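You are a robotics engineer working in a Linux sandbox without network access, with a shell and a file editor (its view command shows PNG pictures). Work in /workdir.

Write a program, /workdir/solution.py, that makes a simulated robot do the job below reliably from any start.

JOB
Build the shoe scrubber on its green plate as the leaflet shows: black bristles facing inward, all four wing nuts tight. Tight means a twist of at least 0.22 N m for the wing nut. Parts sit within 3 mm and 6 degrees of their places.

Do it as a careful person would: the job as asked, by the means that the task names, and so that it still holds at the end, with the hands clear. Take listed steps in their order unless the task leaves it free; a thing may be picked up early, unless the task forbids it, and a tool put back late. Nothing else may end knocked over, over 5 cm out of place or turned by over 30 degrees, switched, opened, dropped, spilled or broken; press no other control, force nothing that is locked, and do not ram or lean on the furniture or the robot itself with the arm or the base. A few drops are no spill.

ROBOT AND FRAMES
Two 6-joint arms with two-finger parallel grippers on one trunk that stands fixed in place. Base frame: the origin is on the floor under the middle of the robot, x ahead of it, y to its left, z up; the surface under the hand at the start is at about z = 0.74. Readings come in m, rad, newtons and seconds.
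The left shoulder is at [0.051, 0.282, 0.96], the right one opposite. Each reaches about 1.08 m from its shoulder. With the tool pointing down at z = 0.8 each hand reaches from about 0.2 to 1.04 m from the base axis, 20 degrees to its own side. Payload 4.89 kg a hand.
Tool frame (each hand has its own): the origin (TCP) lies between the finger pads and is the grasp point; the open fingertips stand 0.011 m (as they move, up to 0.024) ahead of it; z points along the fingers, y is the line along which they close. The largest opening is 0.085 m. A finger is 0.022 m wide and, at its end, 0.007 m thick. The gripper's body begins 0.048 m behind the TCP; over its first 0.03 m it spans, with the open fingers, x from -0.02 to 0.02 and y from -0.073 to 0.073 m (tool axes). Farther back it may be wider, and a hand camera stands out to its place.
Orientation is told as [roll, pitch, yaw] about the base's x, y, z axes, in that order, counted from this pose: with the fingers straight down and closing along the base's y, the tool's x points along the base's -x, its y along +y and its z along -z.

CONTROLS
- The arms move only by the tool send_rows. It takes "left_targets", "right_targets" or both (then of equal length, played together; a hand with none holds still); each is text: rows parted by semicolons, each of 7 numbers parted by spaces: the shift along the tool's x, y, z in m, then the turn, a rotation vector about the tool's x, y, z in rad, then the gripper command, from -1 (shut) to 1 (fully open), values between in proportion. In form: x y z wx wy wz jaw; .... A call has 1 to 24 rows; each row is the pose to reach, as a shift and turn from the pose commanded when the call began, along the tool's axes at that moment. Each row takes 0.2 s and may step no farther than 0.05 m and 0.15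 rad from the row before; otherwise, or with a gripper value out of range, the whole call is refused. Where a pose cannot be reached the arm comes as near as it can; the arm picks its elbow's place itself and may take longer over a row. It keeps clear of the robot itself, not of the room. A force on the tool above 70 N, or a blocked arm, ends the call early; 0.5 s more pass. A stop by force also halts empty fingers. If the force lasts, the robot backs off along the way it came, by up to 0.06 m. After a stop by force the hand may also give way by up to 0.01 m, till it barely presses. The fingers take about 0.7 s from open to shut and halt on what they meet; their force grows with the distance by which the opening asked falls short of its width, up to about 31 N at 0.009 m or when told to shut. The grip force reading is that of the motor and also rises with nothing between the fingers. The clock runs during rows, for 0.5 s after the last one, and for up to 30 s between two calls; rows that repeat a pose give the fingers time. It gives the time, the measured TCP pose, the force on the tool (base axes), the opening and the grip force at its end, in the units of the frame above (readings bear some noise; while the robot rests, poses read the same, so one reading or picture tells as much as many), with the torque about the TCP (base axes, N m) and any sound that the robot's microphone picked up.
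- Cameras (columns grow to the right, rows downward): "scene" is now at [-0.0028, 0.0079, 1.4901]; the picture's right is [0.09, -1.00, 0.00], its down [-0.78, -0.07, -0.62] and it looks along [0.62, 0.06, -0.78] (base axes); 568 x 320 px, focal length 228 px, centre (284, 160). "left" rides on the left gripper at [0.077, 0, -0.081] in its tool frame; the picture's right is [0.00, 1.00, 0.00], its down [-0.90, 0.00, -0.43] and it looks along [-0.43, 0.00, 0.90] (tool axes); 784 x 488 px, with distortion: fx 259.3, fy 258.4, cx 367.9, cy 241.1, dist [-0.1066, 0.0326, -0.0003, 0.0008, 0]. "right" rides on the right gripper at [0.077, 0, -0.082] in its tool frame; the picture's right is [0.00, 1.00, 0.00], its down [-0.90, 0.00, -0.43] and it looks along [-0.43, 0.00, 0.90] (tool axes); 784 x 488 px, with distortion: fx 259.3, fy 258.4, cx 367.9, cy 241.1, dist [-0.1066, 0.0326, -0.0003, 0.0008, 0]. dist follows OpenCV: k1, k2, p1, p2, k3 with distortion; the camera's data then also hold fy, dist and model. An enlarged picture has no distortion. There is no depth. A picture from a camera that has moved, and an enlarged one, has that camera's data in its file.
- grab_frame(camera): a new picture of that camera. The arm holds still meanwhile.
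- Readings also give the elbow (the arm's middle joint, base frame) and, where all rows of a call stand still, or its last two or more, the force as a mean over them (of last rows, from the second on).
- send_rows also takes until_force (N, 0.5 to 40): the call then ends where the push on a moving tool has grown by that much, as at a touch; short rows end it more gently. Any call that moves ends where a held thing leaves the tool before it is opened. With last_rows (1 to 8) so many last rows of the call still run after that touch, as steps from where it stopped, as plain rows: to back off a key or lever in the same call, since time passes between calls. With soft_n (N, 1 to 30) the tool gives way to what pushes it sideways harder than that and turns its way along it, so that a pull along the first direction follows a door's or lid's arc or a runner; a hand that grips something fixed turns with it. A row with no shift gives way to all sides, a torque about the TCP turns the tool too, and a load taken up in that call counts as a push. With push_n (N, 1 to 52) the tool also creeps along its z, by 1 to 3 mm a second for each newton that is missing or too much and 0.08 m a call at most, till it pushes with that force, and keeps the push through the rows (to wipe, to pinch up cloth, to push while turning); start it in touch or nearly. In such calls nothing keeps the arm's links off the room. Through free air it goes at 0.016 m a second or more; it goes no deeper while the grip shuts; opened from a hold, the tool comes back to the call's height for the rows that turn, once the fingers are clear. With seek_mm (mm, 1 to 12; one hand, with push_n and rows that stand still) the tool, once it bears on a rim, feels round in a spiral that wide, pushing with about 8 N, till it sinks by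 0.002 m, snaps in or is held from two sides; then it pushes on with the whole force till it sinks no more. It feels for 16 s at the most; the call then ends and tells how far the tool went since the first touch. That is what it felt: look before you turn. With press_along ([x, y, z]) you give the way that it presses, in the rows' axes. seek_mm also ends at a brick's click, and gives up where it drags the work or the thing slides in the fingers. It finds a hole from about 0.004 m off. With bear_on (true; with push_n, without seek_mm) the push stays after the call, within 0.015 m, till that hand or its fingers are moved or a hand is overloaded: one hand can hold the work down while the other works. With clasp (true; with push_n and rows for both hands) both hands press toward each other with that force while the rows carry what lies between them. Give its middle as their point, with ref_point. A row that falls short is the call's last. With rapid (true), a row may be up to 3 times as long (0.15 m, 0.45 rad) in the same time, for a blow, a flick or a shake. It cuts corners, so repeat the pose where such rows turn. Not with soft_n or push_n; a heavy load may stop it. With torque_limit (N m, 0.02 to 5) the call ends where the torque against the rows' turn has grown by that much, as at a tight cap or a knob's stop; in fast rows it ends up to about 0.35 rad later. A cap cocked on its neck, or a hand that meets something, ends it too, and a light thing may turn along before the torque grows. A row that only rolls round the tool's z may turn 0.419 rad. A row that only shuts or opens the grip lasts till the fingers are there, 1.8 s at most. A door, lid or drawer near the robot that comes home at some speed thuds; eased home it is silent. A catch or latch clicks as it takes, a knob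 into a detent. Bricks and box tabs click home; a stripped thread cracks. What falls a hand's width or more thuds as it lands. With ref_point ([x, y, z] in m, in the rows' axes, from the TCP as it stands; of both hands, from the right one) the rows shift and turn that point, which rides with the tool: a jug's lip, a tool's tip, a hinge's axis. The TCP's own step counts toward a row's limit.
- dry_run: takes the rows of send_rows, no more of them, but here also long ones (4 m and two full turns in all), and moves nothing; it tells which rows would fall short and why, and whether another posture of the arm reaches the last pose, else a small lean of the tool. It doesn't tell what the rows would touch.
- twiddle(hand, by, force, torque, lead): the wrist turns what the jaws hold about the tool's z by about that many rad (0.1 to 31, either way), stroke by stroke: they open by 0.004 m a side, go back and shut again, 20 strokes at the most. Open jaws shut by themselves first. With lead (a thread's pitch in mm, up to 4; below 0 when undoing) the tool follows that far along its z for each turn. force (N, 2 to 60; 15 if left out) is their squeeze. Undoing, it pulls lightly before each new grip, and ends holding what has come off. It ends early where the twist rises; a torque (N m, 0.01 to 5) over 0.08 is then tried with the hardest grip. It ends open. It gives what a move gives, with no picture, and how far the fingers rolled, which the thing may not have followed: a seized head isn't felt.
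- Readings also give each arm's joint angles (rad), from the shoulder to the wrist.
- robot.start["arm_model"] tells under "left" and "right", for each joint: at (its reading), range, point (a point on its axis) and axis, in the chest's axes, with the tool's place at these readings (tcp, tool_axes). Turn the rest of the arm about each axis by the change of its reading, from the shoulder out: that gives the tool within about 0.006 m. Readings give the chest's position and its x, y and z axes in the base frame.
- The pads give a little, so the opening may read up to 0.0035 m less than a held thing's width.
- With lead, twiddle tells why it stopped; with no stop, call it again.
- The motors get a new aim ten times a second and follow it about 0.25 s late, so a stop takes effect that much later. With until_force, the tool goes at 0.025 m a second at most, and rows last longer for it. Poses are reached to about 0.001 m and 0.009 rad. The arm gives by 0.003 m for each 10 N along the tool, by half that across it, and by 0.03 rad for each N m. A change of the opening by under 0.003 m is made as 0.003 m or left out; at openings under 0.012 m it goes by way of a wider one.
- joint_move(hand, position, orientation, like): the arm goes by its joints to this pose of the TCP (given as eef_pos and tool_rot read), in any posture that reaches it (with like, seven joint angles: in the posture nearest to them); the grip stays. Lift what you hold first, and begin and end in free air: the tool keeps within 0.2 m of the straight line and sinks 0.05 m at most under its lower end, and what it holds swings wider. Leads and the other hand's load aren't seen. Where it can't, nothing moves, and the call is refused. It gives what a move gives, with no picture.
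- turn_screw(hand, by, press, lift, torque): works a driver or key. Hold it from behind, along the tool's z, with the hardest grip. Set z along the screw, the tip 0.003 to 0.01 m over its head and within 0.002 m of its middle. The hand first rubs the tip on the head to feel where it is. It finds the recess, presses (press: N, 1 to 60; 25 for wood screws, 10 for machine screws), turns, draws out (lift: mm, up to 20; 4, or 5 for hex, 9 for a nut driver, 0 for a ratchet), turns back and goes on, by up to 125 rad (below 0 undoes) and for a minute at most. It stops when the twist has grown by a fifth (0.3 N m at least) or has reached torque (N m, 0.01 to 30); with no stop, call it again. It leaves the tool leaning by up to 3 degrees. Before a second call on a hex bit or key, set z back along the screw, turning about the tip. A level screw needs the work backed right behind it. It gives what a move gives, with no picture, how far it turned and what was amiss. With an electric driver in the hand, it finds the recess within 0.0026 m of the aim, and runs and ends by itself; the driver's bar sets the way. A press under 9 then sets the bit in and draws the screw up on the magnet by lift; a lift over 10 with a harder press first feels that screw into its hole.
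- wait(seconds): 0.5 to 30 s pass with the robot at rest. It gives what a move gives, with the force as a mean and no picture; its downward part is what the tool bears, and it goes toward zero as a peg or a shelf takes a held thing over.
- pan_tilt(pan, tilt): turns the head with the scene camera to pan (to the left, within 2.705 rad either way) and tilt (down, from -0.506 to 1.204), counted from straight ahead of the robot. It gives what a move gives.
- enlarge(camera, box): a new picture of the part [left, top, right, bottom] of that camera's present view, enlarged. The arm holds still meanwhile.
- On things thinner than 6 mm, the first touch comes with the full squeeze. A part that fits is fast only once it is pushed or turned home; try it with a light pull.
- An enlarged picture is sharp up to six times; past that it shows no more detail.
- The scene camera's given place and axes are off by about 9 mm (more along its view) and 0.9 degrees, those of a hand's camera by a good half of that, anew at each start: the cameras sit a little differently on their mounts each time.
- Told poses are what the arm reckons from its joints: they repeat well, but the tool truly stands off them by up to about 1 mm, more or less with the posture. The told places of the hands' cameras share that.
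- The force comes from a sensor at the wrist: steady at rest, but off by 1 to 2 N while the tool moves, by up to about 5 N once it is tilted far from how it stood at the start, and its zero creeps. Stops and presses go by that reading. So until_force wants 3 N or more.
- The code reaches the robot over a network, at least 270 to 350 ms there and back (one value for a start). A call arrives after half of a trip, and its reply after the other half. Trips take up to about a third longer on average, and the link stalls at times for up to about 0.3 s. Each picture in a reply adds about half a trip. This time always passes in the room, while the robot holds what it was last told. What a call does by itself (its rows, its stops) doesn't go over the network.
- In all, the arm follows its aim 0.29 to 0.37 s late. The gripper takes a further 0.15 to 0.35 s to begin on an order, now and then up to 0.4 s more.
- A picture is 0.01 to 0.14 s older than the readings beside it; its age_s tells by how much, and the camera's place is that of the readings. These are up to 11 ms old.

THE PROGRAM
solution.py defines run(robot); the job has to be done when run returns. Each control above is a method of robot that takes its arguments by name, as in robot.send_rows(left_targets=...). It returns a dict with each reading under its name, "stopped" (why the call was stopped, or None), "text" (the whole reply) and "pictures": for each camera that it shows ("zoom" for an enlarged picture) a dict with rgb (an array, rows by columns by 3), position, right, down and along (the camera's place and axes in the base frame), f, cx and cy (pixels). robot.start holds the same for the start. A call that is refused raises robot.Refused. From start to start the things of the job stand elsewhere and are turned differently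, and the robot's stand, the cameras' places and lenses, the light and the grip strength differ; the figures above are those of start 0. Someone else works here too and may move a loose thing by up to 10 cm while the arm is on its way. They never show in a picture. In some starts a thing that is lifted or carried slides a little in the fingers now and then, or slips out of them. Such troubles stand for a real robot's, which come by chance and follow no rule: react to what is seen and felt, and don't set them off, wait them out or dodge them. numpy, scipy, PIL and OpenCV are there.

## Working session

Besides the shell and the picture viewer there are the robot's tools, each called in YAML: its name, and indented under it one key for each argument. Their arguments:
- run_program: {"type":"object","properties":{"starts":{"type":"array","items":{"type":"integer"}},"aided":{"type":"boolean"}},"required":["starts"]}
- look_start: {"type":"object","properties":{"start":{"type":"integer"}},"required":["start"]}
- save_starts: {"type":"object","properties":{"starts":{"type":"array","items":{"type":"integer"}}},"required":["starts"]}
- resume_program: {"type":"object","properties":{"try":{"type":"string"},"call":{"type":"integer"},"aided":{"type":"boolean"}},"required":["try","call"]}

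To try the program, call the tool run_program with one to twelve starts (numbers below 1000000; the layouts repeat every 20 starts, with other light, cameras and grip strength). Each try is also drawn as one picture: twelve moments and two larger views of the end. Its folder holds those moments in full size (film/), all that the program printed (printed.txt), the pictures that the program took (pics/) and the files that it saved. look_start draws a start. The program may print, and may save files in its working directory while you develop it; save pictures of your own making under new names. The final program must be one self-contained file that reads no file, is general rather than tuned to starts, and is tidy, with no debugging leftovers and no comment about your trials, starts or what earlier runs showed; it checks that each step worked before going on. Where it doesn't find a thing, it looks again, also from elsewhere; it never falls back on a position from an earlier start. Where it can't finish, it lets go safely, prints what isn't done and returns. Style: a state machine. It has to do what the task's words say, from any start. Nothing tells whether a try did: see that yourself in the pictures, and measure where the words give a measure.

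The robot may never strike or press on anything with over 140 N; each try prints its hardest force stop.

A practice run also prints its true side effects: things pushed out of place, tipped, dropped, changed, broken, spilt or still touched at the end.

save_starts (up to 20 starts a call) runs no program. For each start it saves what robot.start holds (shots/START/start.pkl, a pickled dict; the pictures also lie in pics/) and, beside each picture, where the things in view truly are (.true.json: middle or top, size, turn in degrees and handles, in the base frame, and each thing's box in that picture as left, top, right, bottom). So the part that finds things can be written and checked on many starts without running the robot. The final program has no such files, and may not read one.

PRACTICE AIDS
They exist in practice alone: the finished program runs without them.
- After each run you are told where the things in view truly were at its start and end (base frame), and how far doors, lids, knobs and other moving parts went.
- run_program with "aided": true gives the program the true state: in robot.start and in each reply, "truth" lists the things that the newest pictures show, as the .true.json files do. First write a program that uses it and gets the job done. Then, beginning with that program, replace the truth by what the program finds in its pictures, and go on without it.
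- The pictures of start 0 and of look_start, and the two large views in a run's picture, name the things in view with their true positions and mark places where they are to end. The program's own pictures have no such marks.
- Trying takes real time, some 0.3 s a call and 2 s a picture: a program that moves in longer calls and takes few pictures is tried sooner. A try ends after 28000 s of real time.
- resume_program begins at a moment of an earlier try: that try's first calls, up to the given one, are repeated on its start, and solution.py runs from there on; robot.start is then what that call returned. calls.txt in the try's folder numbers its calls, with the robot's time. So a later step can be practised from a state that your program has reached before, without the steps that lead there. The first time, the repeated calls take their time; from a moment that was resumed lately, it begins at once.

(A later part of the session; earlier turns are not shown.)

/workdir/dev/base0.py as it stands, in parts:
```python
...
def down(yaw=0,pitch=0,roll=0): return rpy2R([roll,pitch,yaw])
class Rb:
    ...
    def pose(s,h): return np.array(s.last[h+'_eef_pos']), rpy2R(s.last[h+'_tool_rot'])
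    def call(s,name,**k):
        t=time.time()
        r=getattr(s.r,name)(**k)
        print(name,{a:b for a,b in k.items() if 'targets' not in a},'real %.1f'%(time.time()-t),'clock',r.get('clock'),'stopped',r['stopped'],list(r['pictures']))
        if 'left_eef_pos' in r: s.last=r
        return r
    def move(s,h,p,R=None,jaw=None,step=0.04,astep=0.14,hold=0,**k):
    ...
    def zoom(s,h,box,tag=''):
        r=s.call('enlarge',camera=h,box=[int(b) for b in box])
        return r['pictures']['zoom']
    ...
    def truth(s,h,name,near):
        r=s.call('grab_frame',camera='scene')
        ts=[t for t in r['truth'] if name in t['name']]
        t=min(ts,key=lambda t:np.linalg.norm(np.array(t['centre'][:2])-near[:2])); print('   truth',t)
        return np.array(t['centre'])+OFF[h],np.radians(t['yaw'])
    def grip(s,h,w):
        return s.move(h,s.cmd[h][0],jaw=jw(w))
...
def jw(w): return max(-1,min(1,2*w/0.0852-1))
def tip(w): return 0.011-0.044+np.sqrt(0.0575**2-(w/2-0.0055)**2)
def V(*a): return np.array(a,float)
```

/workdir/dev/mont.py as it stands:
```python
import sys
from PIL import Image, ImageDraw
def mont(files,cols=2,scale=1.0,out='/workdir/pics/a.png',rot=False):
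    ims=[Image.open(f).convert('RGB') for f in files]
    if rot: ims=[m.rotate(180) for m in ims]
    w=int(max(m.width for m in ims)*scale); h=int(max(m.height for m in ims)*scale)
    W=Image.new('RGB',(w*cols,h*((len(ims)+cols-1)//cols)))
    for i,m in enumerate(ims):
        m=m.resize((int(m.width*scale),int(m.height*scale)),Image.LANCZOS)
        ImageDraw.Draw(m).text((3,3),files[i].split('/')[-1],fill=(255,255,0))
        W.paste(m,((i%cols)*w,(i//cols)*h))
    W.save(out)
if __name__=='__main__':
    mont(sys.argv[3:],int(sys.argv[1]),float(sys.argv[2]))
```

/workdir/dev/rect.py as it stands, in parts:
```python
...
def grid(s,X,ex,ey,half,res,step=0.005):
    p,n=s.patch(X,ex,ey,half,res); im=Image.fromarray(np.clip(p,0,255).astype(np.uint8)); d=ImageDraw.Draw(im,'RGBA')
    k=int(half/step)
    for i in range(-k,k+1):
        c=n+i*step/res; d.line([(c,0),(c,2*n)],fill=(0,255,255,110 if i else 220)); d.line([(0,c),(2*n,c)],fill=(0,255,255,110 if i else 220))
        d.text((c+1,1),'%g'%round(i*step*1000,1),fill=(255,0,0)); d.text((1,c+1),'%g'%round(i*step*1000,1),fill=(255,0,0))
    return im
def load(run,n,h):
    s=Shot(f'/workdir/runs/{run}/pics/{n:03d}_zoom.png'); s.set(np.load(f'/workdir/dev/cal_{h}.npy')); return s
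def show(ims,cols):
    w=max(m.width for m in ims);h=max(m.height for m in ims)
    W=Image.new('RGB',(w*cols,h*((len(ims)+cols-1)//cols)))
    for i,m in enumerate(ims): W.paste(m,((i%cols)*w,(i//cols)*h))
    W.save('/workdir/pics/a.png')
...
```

View /workdir/pics/a.png

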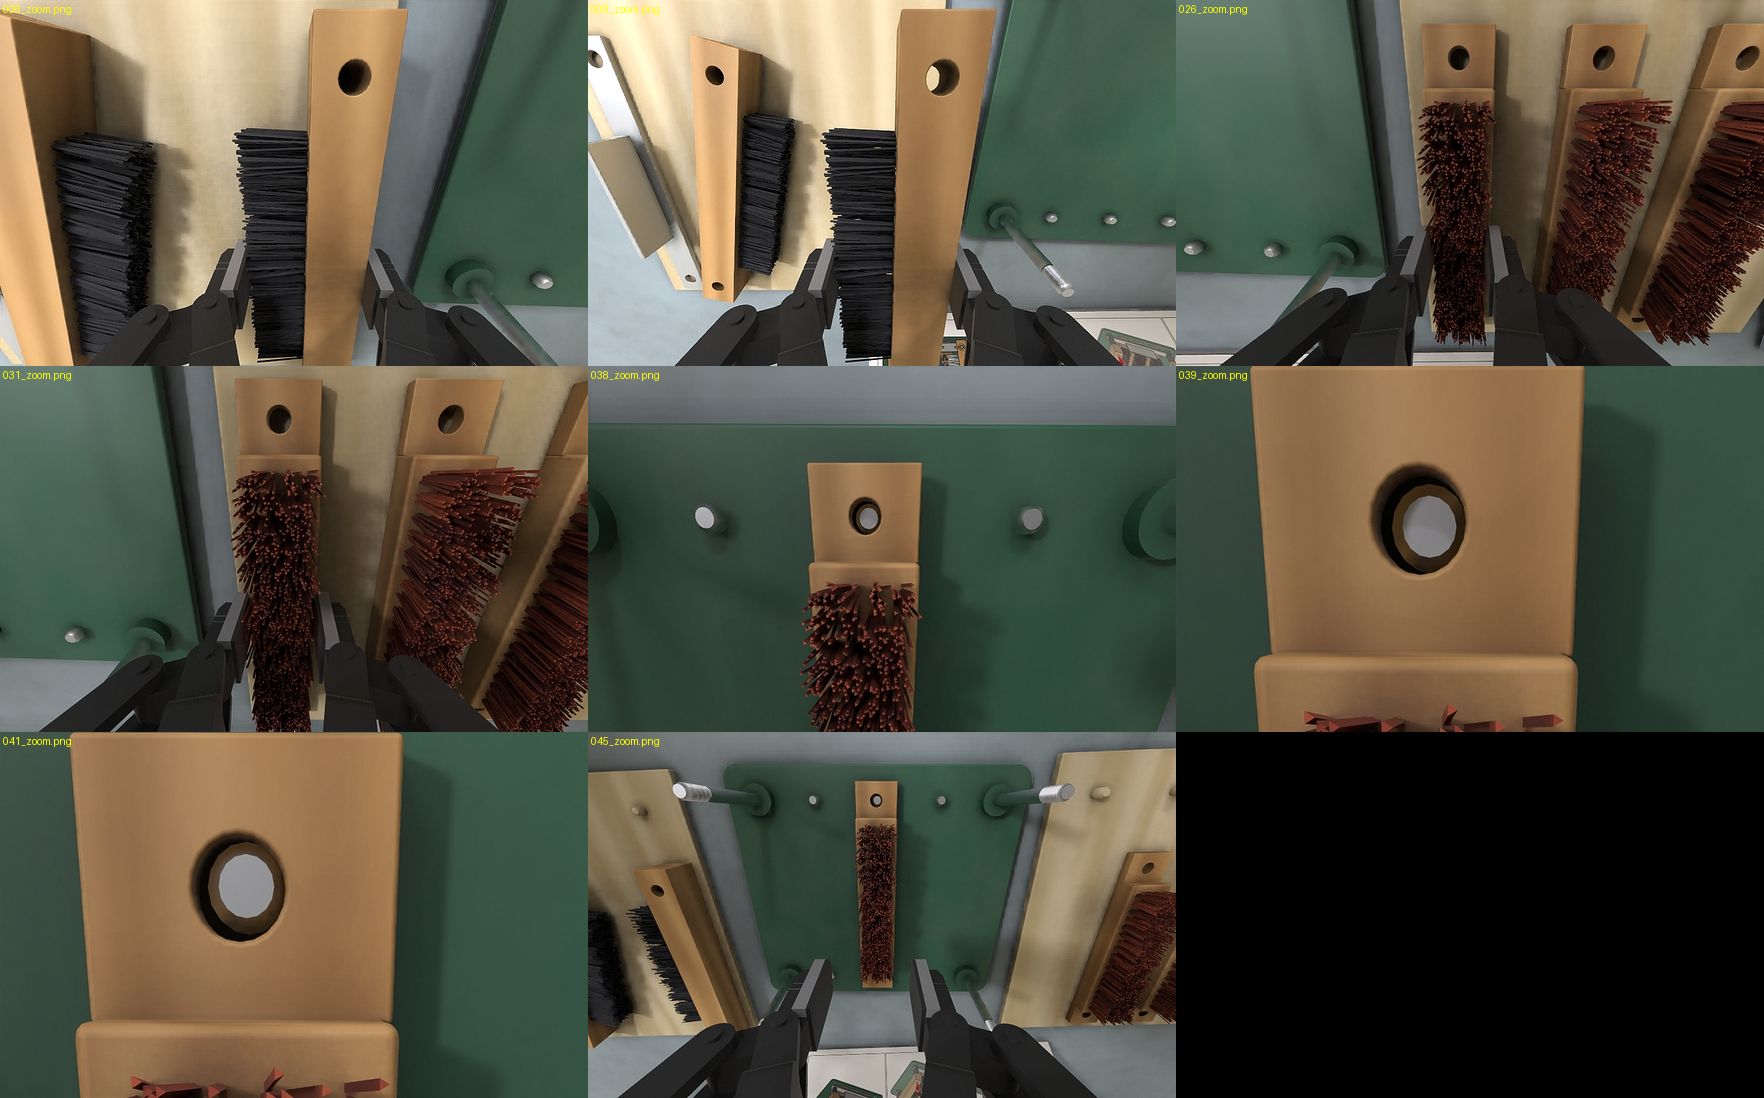

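```bash
cd /workdir/dev; cat > t1.py <<'EOF'
from rect import *
r='005_start0'
T=np.array([0.45,0.15,0.95])+[-0.0004,0.0026,0]
ims=[grid(load(r,49,'right'),T+[0,0,0.1],[-1,0,0],[0,0,1],0.15,0.0004,0.02),
grid(load(r,52,'right'),T+[0,0,0.1],[-1,0,0],[0,0,1],0.15,0.0004,0.02),
grid(load(r,55,'right'),T+[0,0,0.0],[-1,0,0],[0,0,1],0.075,0.0002,0.01),
grid(load(r,59,'right'),T+[0,-0.02,0.0],[-1,0,0],[0,0,1],0.075,0.0002,0.01)]
show(ims,2)
EOF
python3 t1.py
```

```text
(no output)
```

View /workdir/pics/a.png

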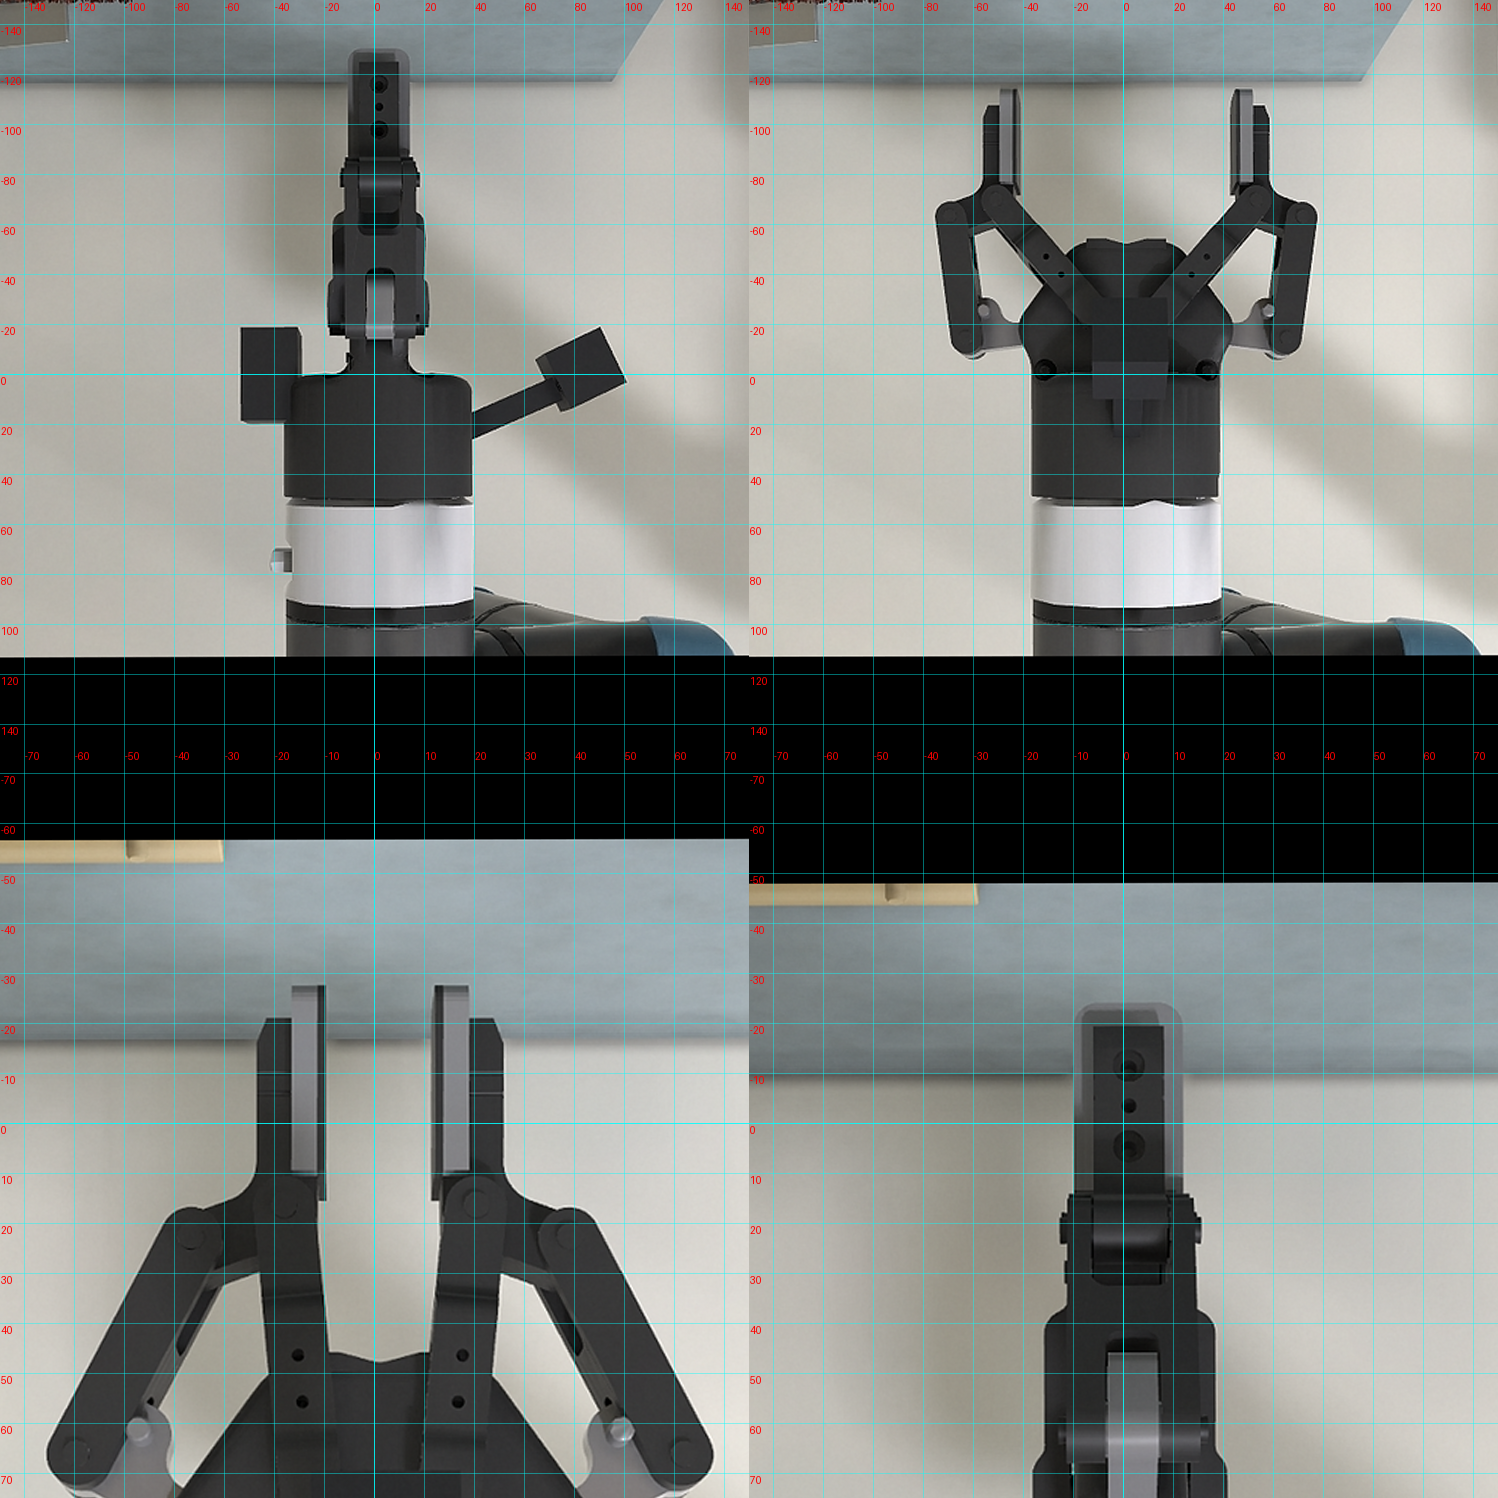

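```bash
cd /workdir; cat dev/base0.py > solution.py; cat >> solution.py <<'EOF'
def run(robot):
    b=Rb(robot)
    Z=V(0,0,1)
    h='right'
    b.move('left',V(0.45,0.5,1.05))
    c,yaw=b.truth(h,'wing',V(0.474,-0.14))
    R=down(0.01,0.785)
    print(R)
    g=np.array([0.005,0,0.0168])   # contact in tool frame
    if (R@V(1,0,0))[2]>0: g[0]*=-1
    C=V(c[0]+0.0055,c[1],0.748)
    b.move(h,C-R@g+0.08*Z,R,jaw=jw(0.055))
    c,yaw=b.truth(h,'wing',c); C=V(c[0]+0.0055,c[1],0.748)
    b.move(h,C-R@g,R,until_force=4)
    b.zoom(h,[268,200,468,325])
    b.grip(h,0)
    b.zoom(h,[268,200,468,325])
    b.move(h,C-R@g+0.08*Z)
    b.zoom(h,[268,200,468,325])
    R2=down(0,-0.785)
    C2=V(0.42,-0.02,0.757)
    b.move(h,C2-R2@g+0.04*Z,R2)
    b.zoom(h,[268,200,468,325])
    b.move(h,C2-R2@g-0.003*Z,R2,until_force=3)
    b.zoom(h,[268,200,468,325])
    b.grip(h,0.05)
    b.zoom(h,[268,200,468,325])
    b.move(h,C2-R2@g+0.06*Z,R2)
    c,yaw=b.truth(h,'wing',C2)
    b.move(h,V(c[0],c[1],0.82),down(0))
    b.move(h,V(c[0],c[1],0.748+tip(0.039)))
    b.grip(h,0)
    b.zoom(h,[268,200,468,325])
    b.move(h,V(c[0],c[1],0.90))
    st=V(0.61184,0.11324,0.838)+Rot.from_euler('z',-1.6043).apply([0.093,-0.083,0])
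    b.move(h,V(st[0],st[1],0.90))
    z0=0.838+0.008+tip(0.039)
    b.move(h,V(st[0],st[1],z0+0.005))
    b.zoom(h,[268,200,468,325])
    b.move(h,V(st[0],st[1],z0-0.006),until_force=4)
    print('z0',z0,b.pose(h))
    b.zoom(h,[268,200,468,325])
    for k in range(3):
        rows=';'.join('0 0 0 0 0 %.4f -1'%(np.pi*(i+1)/8*(-1 if k==0 else 1)*0.8) for i in range(8))
        r=b.call('send_rows',right_targets=rows,push_n=4); print(r['text'].split('\n')[-1]); print(b.pose(h)[0],r['right_tool_rot'],r['right_ft_force'],r['right_torque'],r['right_width'])
        b.zoom(h,[268,200,468,325])
    b.cmd[h]=b.pose(h)
    b.move(h,b.pose(h)[0]+0.003*Z)
    b.grip(h,0.05)
    b.zoom(h,[268,200,468,325])
    b.move(h,V(st[0],st[1],0.92))
    b.truth(h,'wing',st)
EOF
```

```text
(no output)
```

run_program:
  starts: [0]
  aided: true

```text
start 0: the program ran to its end; ended at 57 s after 39 calls; force stops 0; side effects: none; picture: runs/007_start0/film.png
truly, at the start (base frame, m): green scrubber plate middle [0.612, 0.112, 0.789], turned -92.0 degrees; red bottom brush middle [0.672, 0.282, 0.769], turned -90.0 degrees; red bottom brush middle [0.672, 0.346, 0.769], turned -90.0 degrees; red bottom brush middle [0.672, 0.41, 0.769], turned -90.0 degrees; scraper bar middle [0.708, 0.513, 0.765], turned 21.0 degrees; black side brush middle [0.672, -0.08, 0.764], turned -90.0 degrees; scraper bar middle [0.67, -0.27, 0.766], turned 0.0 degrees; black side brush middle [0.671, -0.188, 0.764], turned 75.0 degrees; spacer sleeve middle [0.359, 0.348, 0.755], turned -157.0 degrees; spacer sleeve middle [0.473, 0.358, 0.755], turned 9.0 degrees; spacer sleeve middle [0.466, 0.313, 0.755], turned -103.0 degrees; spacer sleeve middle [0.535, 0.394, 0.764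], turned -105.0 degrees; wing nut middle [0.495, -0.203, 0.748], turned 13.0 degrees; wing nut middle [0.474, -0.14, 0.748], turned 91.0 degrees; wing nut middle [0.527, -0.327, 0.748], turned 149.0 degrees; wing nut middle [0.449, -0.258, 0.748], turned 109.0 degrees
truly, at the end (base frame, m): green scrubber plate middle [0.612, 0.112, 0.789], turned -92.0 degrees; red bottom brush middle [0.672, 0.282, 0.769], turned -90.0 degrees; red bottom brush middle [0.672, 0.346, 0.769], turned -90.0 degrees; red bottom brush middle [0.672, 0.41, 0.769], turned -90.0 degrees; scraper bar middle [0.708, 0.513, 0.765], turned 21.0 degrees; black side brush middle [0.672, -0.08, 0.764], turned -90.0 degrees; scraper bar middle [0.67, -0.27, 0.766], turned 0.0 degrees; black side brush middle [0.671, -0.188, 0.764], turned 75.0 degrees; spacer sleeve middle [0.359, 0.348, 0.755], turned -157.0 degrees; spacer sleeve middle [0.473, 0.358, 0.755], turned 9.0 degrees; spacer sleeve middle [0.466, 0.313, 0.755], turned -103.0 degrees; spacer sleeve middle [0.535, 0.394, 0.764], turned -105.0 degrees; wing nut middle [0.495, -0.203, 0.748], turned 13.0 degrees; wing nut middle [0.525, 0.022, 0.839], turned -121.0 degrees; wing nut middle [0.527, -0.327, 0.748], turned 149.0 degrees; wing nut middle [0.449, -0.258, 0.748], turned 109.0 degrees
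pped None []
   err mm [-1.1 -0.1  0.6] rad [-0.002 -0.002 -0.005] F [-0.4, -0.8, -0.1] T [0.12, -0.07, 0.0] w 0.0388 30.3
send_rows {} real 1.1 clock 38.3 stopped None []
   err mm [-0.8 -0.2  0.6] rad [-0.002 -0.004 -0.005] F [0.1, 0.0, 0.3] T [0.01, 0.01, 0.0] w 0.0388 31.0
enlarge {'camera': 'right', 'box': [268, 200, 468, 325]} real 1.1 clock None stopped None ['zoom']
send_rows {'until_force': 4} real 1.6 clock 40.2 stopped None []
   err mm [-1.3 -0.4  0.5] rad [-0.002 -0.004 -0.005] F [-0.9, -0.4, 0.8] T [-0.02, -0.06, 0.02] w 0.0388 30.9
z0 0.8687696153832891 (array([0.5245, 0.0227, 0.8633]), array([[-0.9999795 ,  0.00500797,  0.00398993],
       [ 0.00499994,  0.99998546, -0.00201997],
       [-0.00399999, -0.00199998, -0.99999   ]]))
enlarge {'camera': 'right', 'box': [268, 200, 468, 325]} real 0.9 clock None stopped None ['zoom']
send_rows {'push_n': 4} real 3.9 clock 43.4 stopped None []
head pan, tilt: [0.094, 0.899]
[0.5247 0.0231 0.8599] [-0.004, 0.0, 2.513] [-2.6, -0.6, 3.6] [-0.17, -0.04, -0.01] 0.0148
enlarge {'camera': 'right', 'box': [268, 200, 468, 325]} real 1.1 clock None stopped None ['zoom']
send_rows {'push_n': 4} real 4.7 clock 46.5 stopped None []
head pan, tilt: [0.094, 0.899]
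[0.5255 0.0227 0.8594] [-0.003, -0.005, -0.007] [2.7, -2.2, 3.4] [-0.07, -0.03, 0.04] 0.0148
enlarge {'camera': 'right', 'box': [268, 200, 468, 325]} real 1.0 clock None stopped None ['zoom']
send_rows {'push_n': 4} real 5.0 clock 49.6 stopped None []
head pan, tilt: [0.094, 0.899]
[0.5243 0.0222 0.859 ] [0.001, 0.0, -2.508] [-3.2, -1.1, 3.9] [-0.06, -0.07, 0.03] 0.0148
enlarge {'camera': 'right', 'box': [268, 200, 468, 325]} real 1.3 clock None stopped None ['zoom']
send_rows {} real 2.2 clock 51.3 stopped None []
   err mm [ 0.  -0.1 -3. ] rad [ 0.0008  0.0006 -0.    ] F [-2.6, -0.2, -4.2] T [-0.01, 0.04, -0.03] w 0.0148 30.6
send_rows {} real 2.2 clock 53.5 stopped None []
   err mm [ 0.  -0.1 -3. ] rad [ 0.0008  0.0006 -0.    ] F [-0.1, -0.5, 0.0] T [0.08, -0.01, 0.0] w 0.05 0.0
enlarge {'camera': 'right', 'box': [268, 200, 468, 325]} real 0.8 clock None stopped None ['zoom']
send_rows {} real 1.4 clock 56.3 stopped None []
   err mm [ 0.6  1.  -0.5] rad [ 0.002 -0.001  0.   ] F [-0.4, 0.4, -0.3] T [-0.04, -0.06, -0.01] w 0.05 0.0
grab_frame {'camera': 'scene'} real 0.9 clock None stopped None ['scene']
   truth {'name': 'wing nut', 'centre': [0.525, 0.022, 0.839], 'size': [0.039, 0.016, 0.022], 'yaw': -121.0, 'tilt': 0, 'foot_top_z': [0.829, 0.85]}
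```

```bash
cd /workdir; d=$(ls -d runs/* | tail -1); grep -v -E '^(left|right)_(joint|elbow|tool|width|grasp)|^chest|^head|^clock|joints allow|^enlarge|^grab' $d/printed.txt | cut -c1-250 | head -90; python3 dev/mont.py 4 0.6 $(ls $d/pics/*zoom.png)
```

```text
send_rows {} real 1.4 clock 2.3 stopped None []
   err mm [-0.1 -0.1 -0.3] rad [-0.003 -0.002 -0.002] F [0.3, -0.3, 0.4] T [0.05, 0.02, 0.01] w 0.0852 0.0
   truth {'name': 'wing nut', 'centre': [0.474, -0.14, 0.748], 'size': [0.039, 0.016, 0.022], 'yaw': 91.0, 'tilt': 90, 'foot_top_z': [0.74, 0.756]}
[[-7.07352900e-01 -9.99983333e-03 -7.06789840e-01]
 [-7.07376479e-03  9.99950000e-01 -7.06813401e-03]
 [ 7.06825181e-01 -4.33680869e-19 -7.07388269e-01]]
send_rows {} real 1.7 clock 5.6 stopped None []
   err mm [0.2 0.5 0.4] rad [-0.0021 -0.001   0.0021] F [1.1, 1.1, -0.5] T [-0.06, 0.19, 0.13] w 0.0552 0.1
   truth {'name': 'wing nut', 'centre': [0.474, -0.14, 0.748], 'size': [0.039, 0.016, 0.022], 'yaw': 91.0, 'tilt': 90, 'foot_top_z': [0.74, 0.756]}
send_rows {'until_force': 4} real 2.4 clock 10.3 stopped None []
   err mm [-0.4  0.4 -0.1] rad [-0.0014 -0.001   0.0014] F [0.3, 1.5, -0.8] T [-0.12, 0.15, 0.19] w 0.0552 0.0
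send_rows {} real 2.1 clock 13.2 stopped None []
   err mm [-0.1  0.2  0.5] rad [ 0.    -0.003  0.001] F [-0.2, 1.2, -1.3] T [-0.08, 0.16, 0.15] w 0.0388 31.0
send_rows {} real 1.5 clock 15.0 stopped None []
   err mm [-0.6  0.1  0.2] rad [ 0.    -0.003  0.001] F [0.7, 2.0, -1.6] T [-0.15, 0.28, 0.21] w 0.0388 30.7
send_rows {} real 4.0 clock 18.9 stopped None []
   err mm [-0.6  0.   0.7] rad [0.0007 0.003  0.0027] F [0.0, -0.7, 1.2] T [0.05, 0.08, 0.02] w 0.0388 30.6
send_rows {'until_force': 3} real 3.3 clock 22.4 stopped stopped in row 2 (right hand): the force on the tool changed by as much as was asked; the commanded pose now lies on the row's line, as far along as the tool got []
   err mm [ 0.1 -0.1  3.2] rad [0.0007 0.005  0.0027] F [0.4, -0.7, 2.4] T [0.08, 0.08, 0.06] w 0.0388 30.1
send_rows {} real 1.4 clock 24.5 stopped None []
   err mm [0. 0. 0.] rad [-0.     0.     0.002] F [-0.1, -1.1, 1.6] T [0.08, 0.09, 0.06] w 0.05 0.1
send_rows {} real 0.9 clock 26.4 stopped None []
   err mm [-1.1 -0.1 -0.4] rad [ 0.0014 -0.004  -0.0036] F [0.1, -0.7, 1.3] T [0.02, 0.07, -0.01] w 0.05 0.2
   truth {'name': 'wing nut', 'centre': [0.421, -0.02, 0.751], 'size': [0.039, 0.016, 0.022], 'yaw': 90.0, 'tilt': 0, 'foot_top_z': [0.74, 0.762]}
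send_rows {} real 1.3 clock 29.0 stopped None []
   err mm [-1.   0.4  0.9] rad [-0.002 -0.002 -0.005] F [-0.6, 0.1, -0.1] T [-0.02, -0.1, -0.02] w 0.05 0.1
send_rows {} real 0.8 clock 30.4 stopped None []
   err mm [-0.8  0.6  0.1] rad [-0.002 -0.004 -0.005] F [-0.4, 0.0, 0.6] T [0.01, -0.05, 0.01] w 0.05 0.0
send_rows {} real 2.2 clock 33.3 stopped None []
   err mm [-0.9  0.5  0. ] rad [-0.002 -0.004 -0.005] F [-0.4, 0.3, 0.6] T [-0.04, -0.05, 0.0] w 0.0388 31.3
send_rows {} real 1.9 clock 35.5 stopped None []
   err mm [-1.2  0.2  0.5] rad [-0.003 -0.002 -0.005] F [-0.1, 0.6, -0.4] T [-0.08, -0.01, -0.01] w 0.0388 30.7
send_rows {} real 1.5 clock 37.1 stopped None []
   err mm [-1.1 -0.1  0.6] rad [-0.002 -0.002 -0.005] F [-0.4, -0.8, -0.1] T [0.12, -0.07, 0.0] w 0.0388 30.3
send_rows {} real 1.1 clock 38.3 stopped None []
   err mm [-0.8 -0.2  0.6] rad [-0.002 -0.004 -0.005] F [0.1, 0.0, 0.3] T [0.01, 0.01, 0.0] w 0.0388 31.0
send_rows {'until_force': 4} real 1.6 clock 40.2 stopped None []
   err mm [-1.3 -0.4  0.5] rad [-0.002 -0.004 -0.005] F [-0.9, -0.4, 0.8] T [-0.02, -0.06, 0.02] w 0.0388 30.9
z0 0.8687696153832891 (array([0.5245, 0.0227, 0.8633]), array([[-0.9999795 ,  0.00500797,  0.00398993],
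       [ 0.00499994,  0.99998546, -0.00201997],
       [-0.00399999, -0.00199998, -0.99999   ]]))
send_rows {'push_n': 4} real 3.9 clock 43.4 stopped None []
[0.5247 0.0231 0.8599] [-0.004, 0.0, 2.513] [-2.6, -0.6, 3.6] [-0.17, -0.04, -0.01] 0.0148
send_rows {'push_n': 4} real 4.7 clock 46.5 stopped None []
[0.5255 0.0227 0.8594] [-0.003, -0.005, -0.007] [2.7, -2.2, 3.4] [-0.07, -0.03, 0.04] 0.0148
send_rows {'push_n': 4} real 5.0 clock 49.6 stopped None []
[0.5243 0.0222 0.859 ] [0.001, 0.0, -2.508] [-3.2, -1.1, 3.9] [-0.06, -0.07, 0.03] 0.0148
send_rows {} real 2.2 clock 51.3 stopped None []
   err mm [ 0.  -0.1 -3. ] rad [ 0.0008  0.0006 -0.    ] F [-2.6, -0.2, -4.2] T [-0.01, 0.04, -0.03] w 0.0148 30.6
send_rows {} real 2.2 clock 53.5 stopped None []
   err mm [ 0.  -0.1 -3. ] rad [ 0.0008  0.0006 -0.    ] F [-0.1, -0.5, 0.0] T [0.08, -0.01, 0.0] w 0.05 0.0
send_rows {} real 1.4 clock 56.3 stopped None []
   err mm [ 0.6  1.  -0.5] rad [ 0.002 -0.001  0.   ] F [-0.4, 0.4, -0.3] T [-0.04, -0.06, -0.01] w 0.05 0.0
   truth {'name': 'wing nut', 'centre': [0.525, 0.022, 0.839], 'size': [0.039, 0.016, 0.022], 'yaw': -121.0, 'tilt': 0, 'foot_top_z': [0.829, 0.85]}
```

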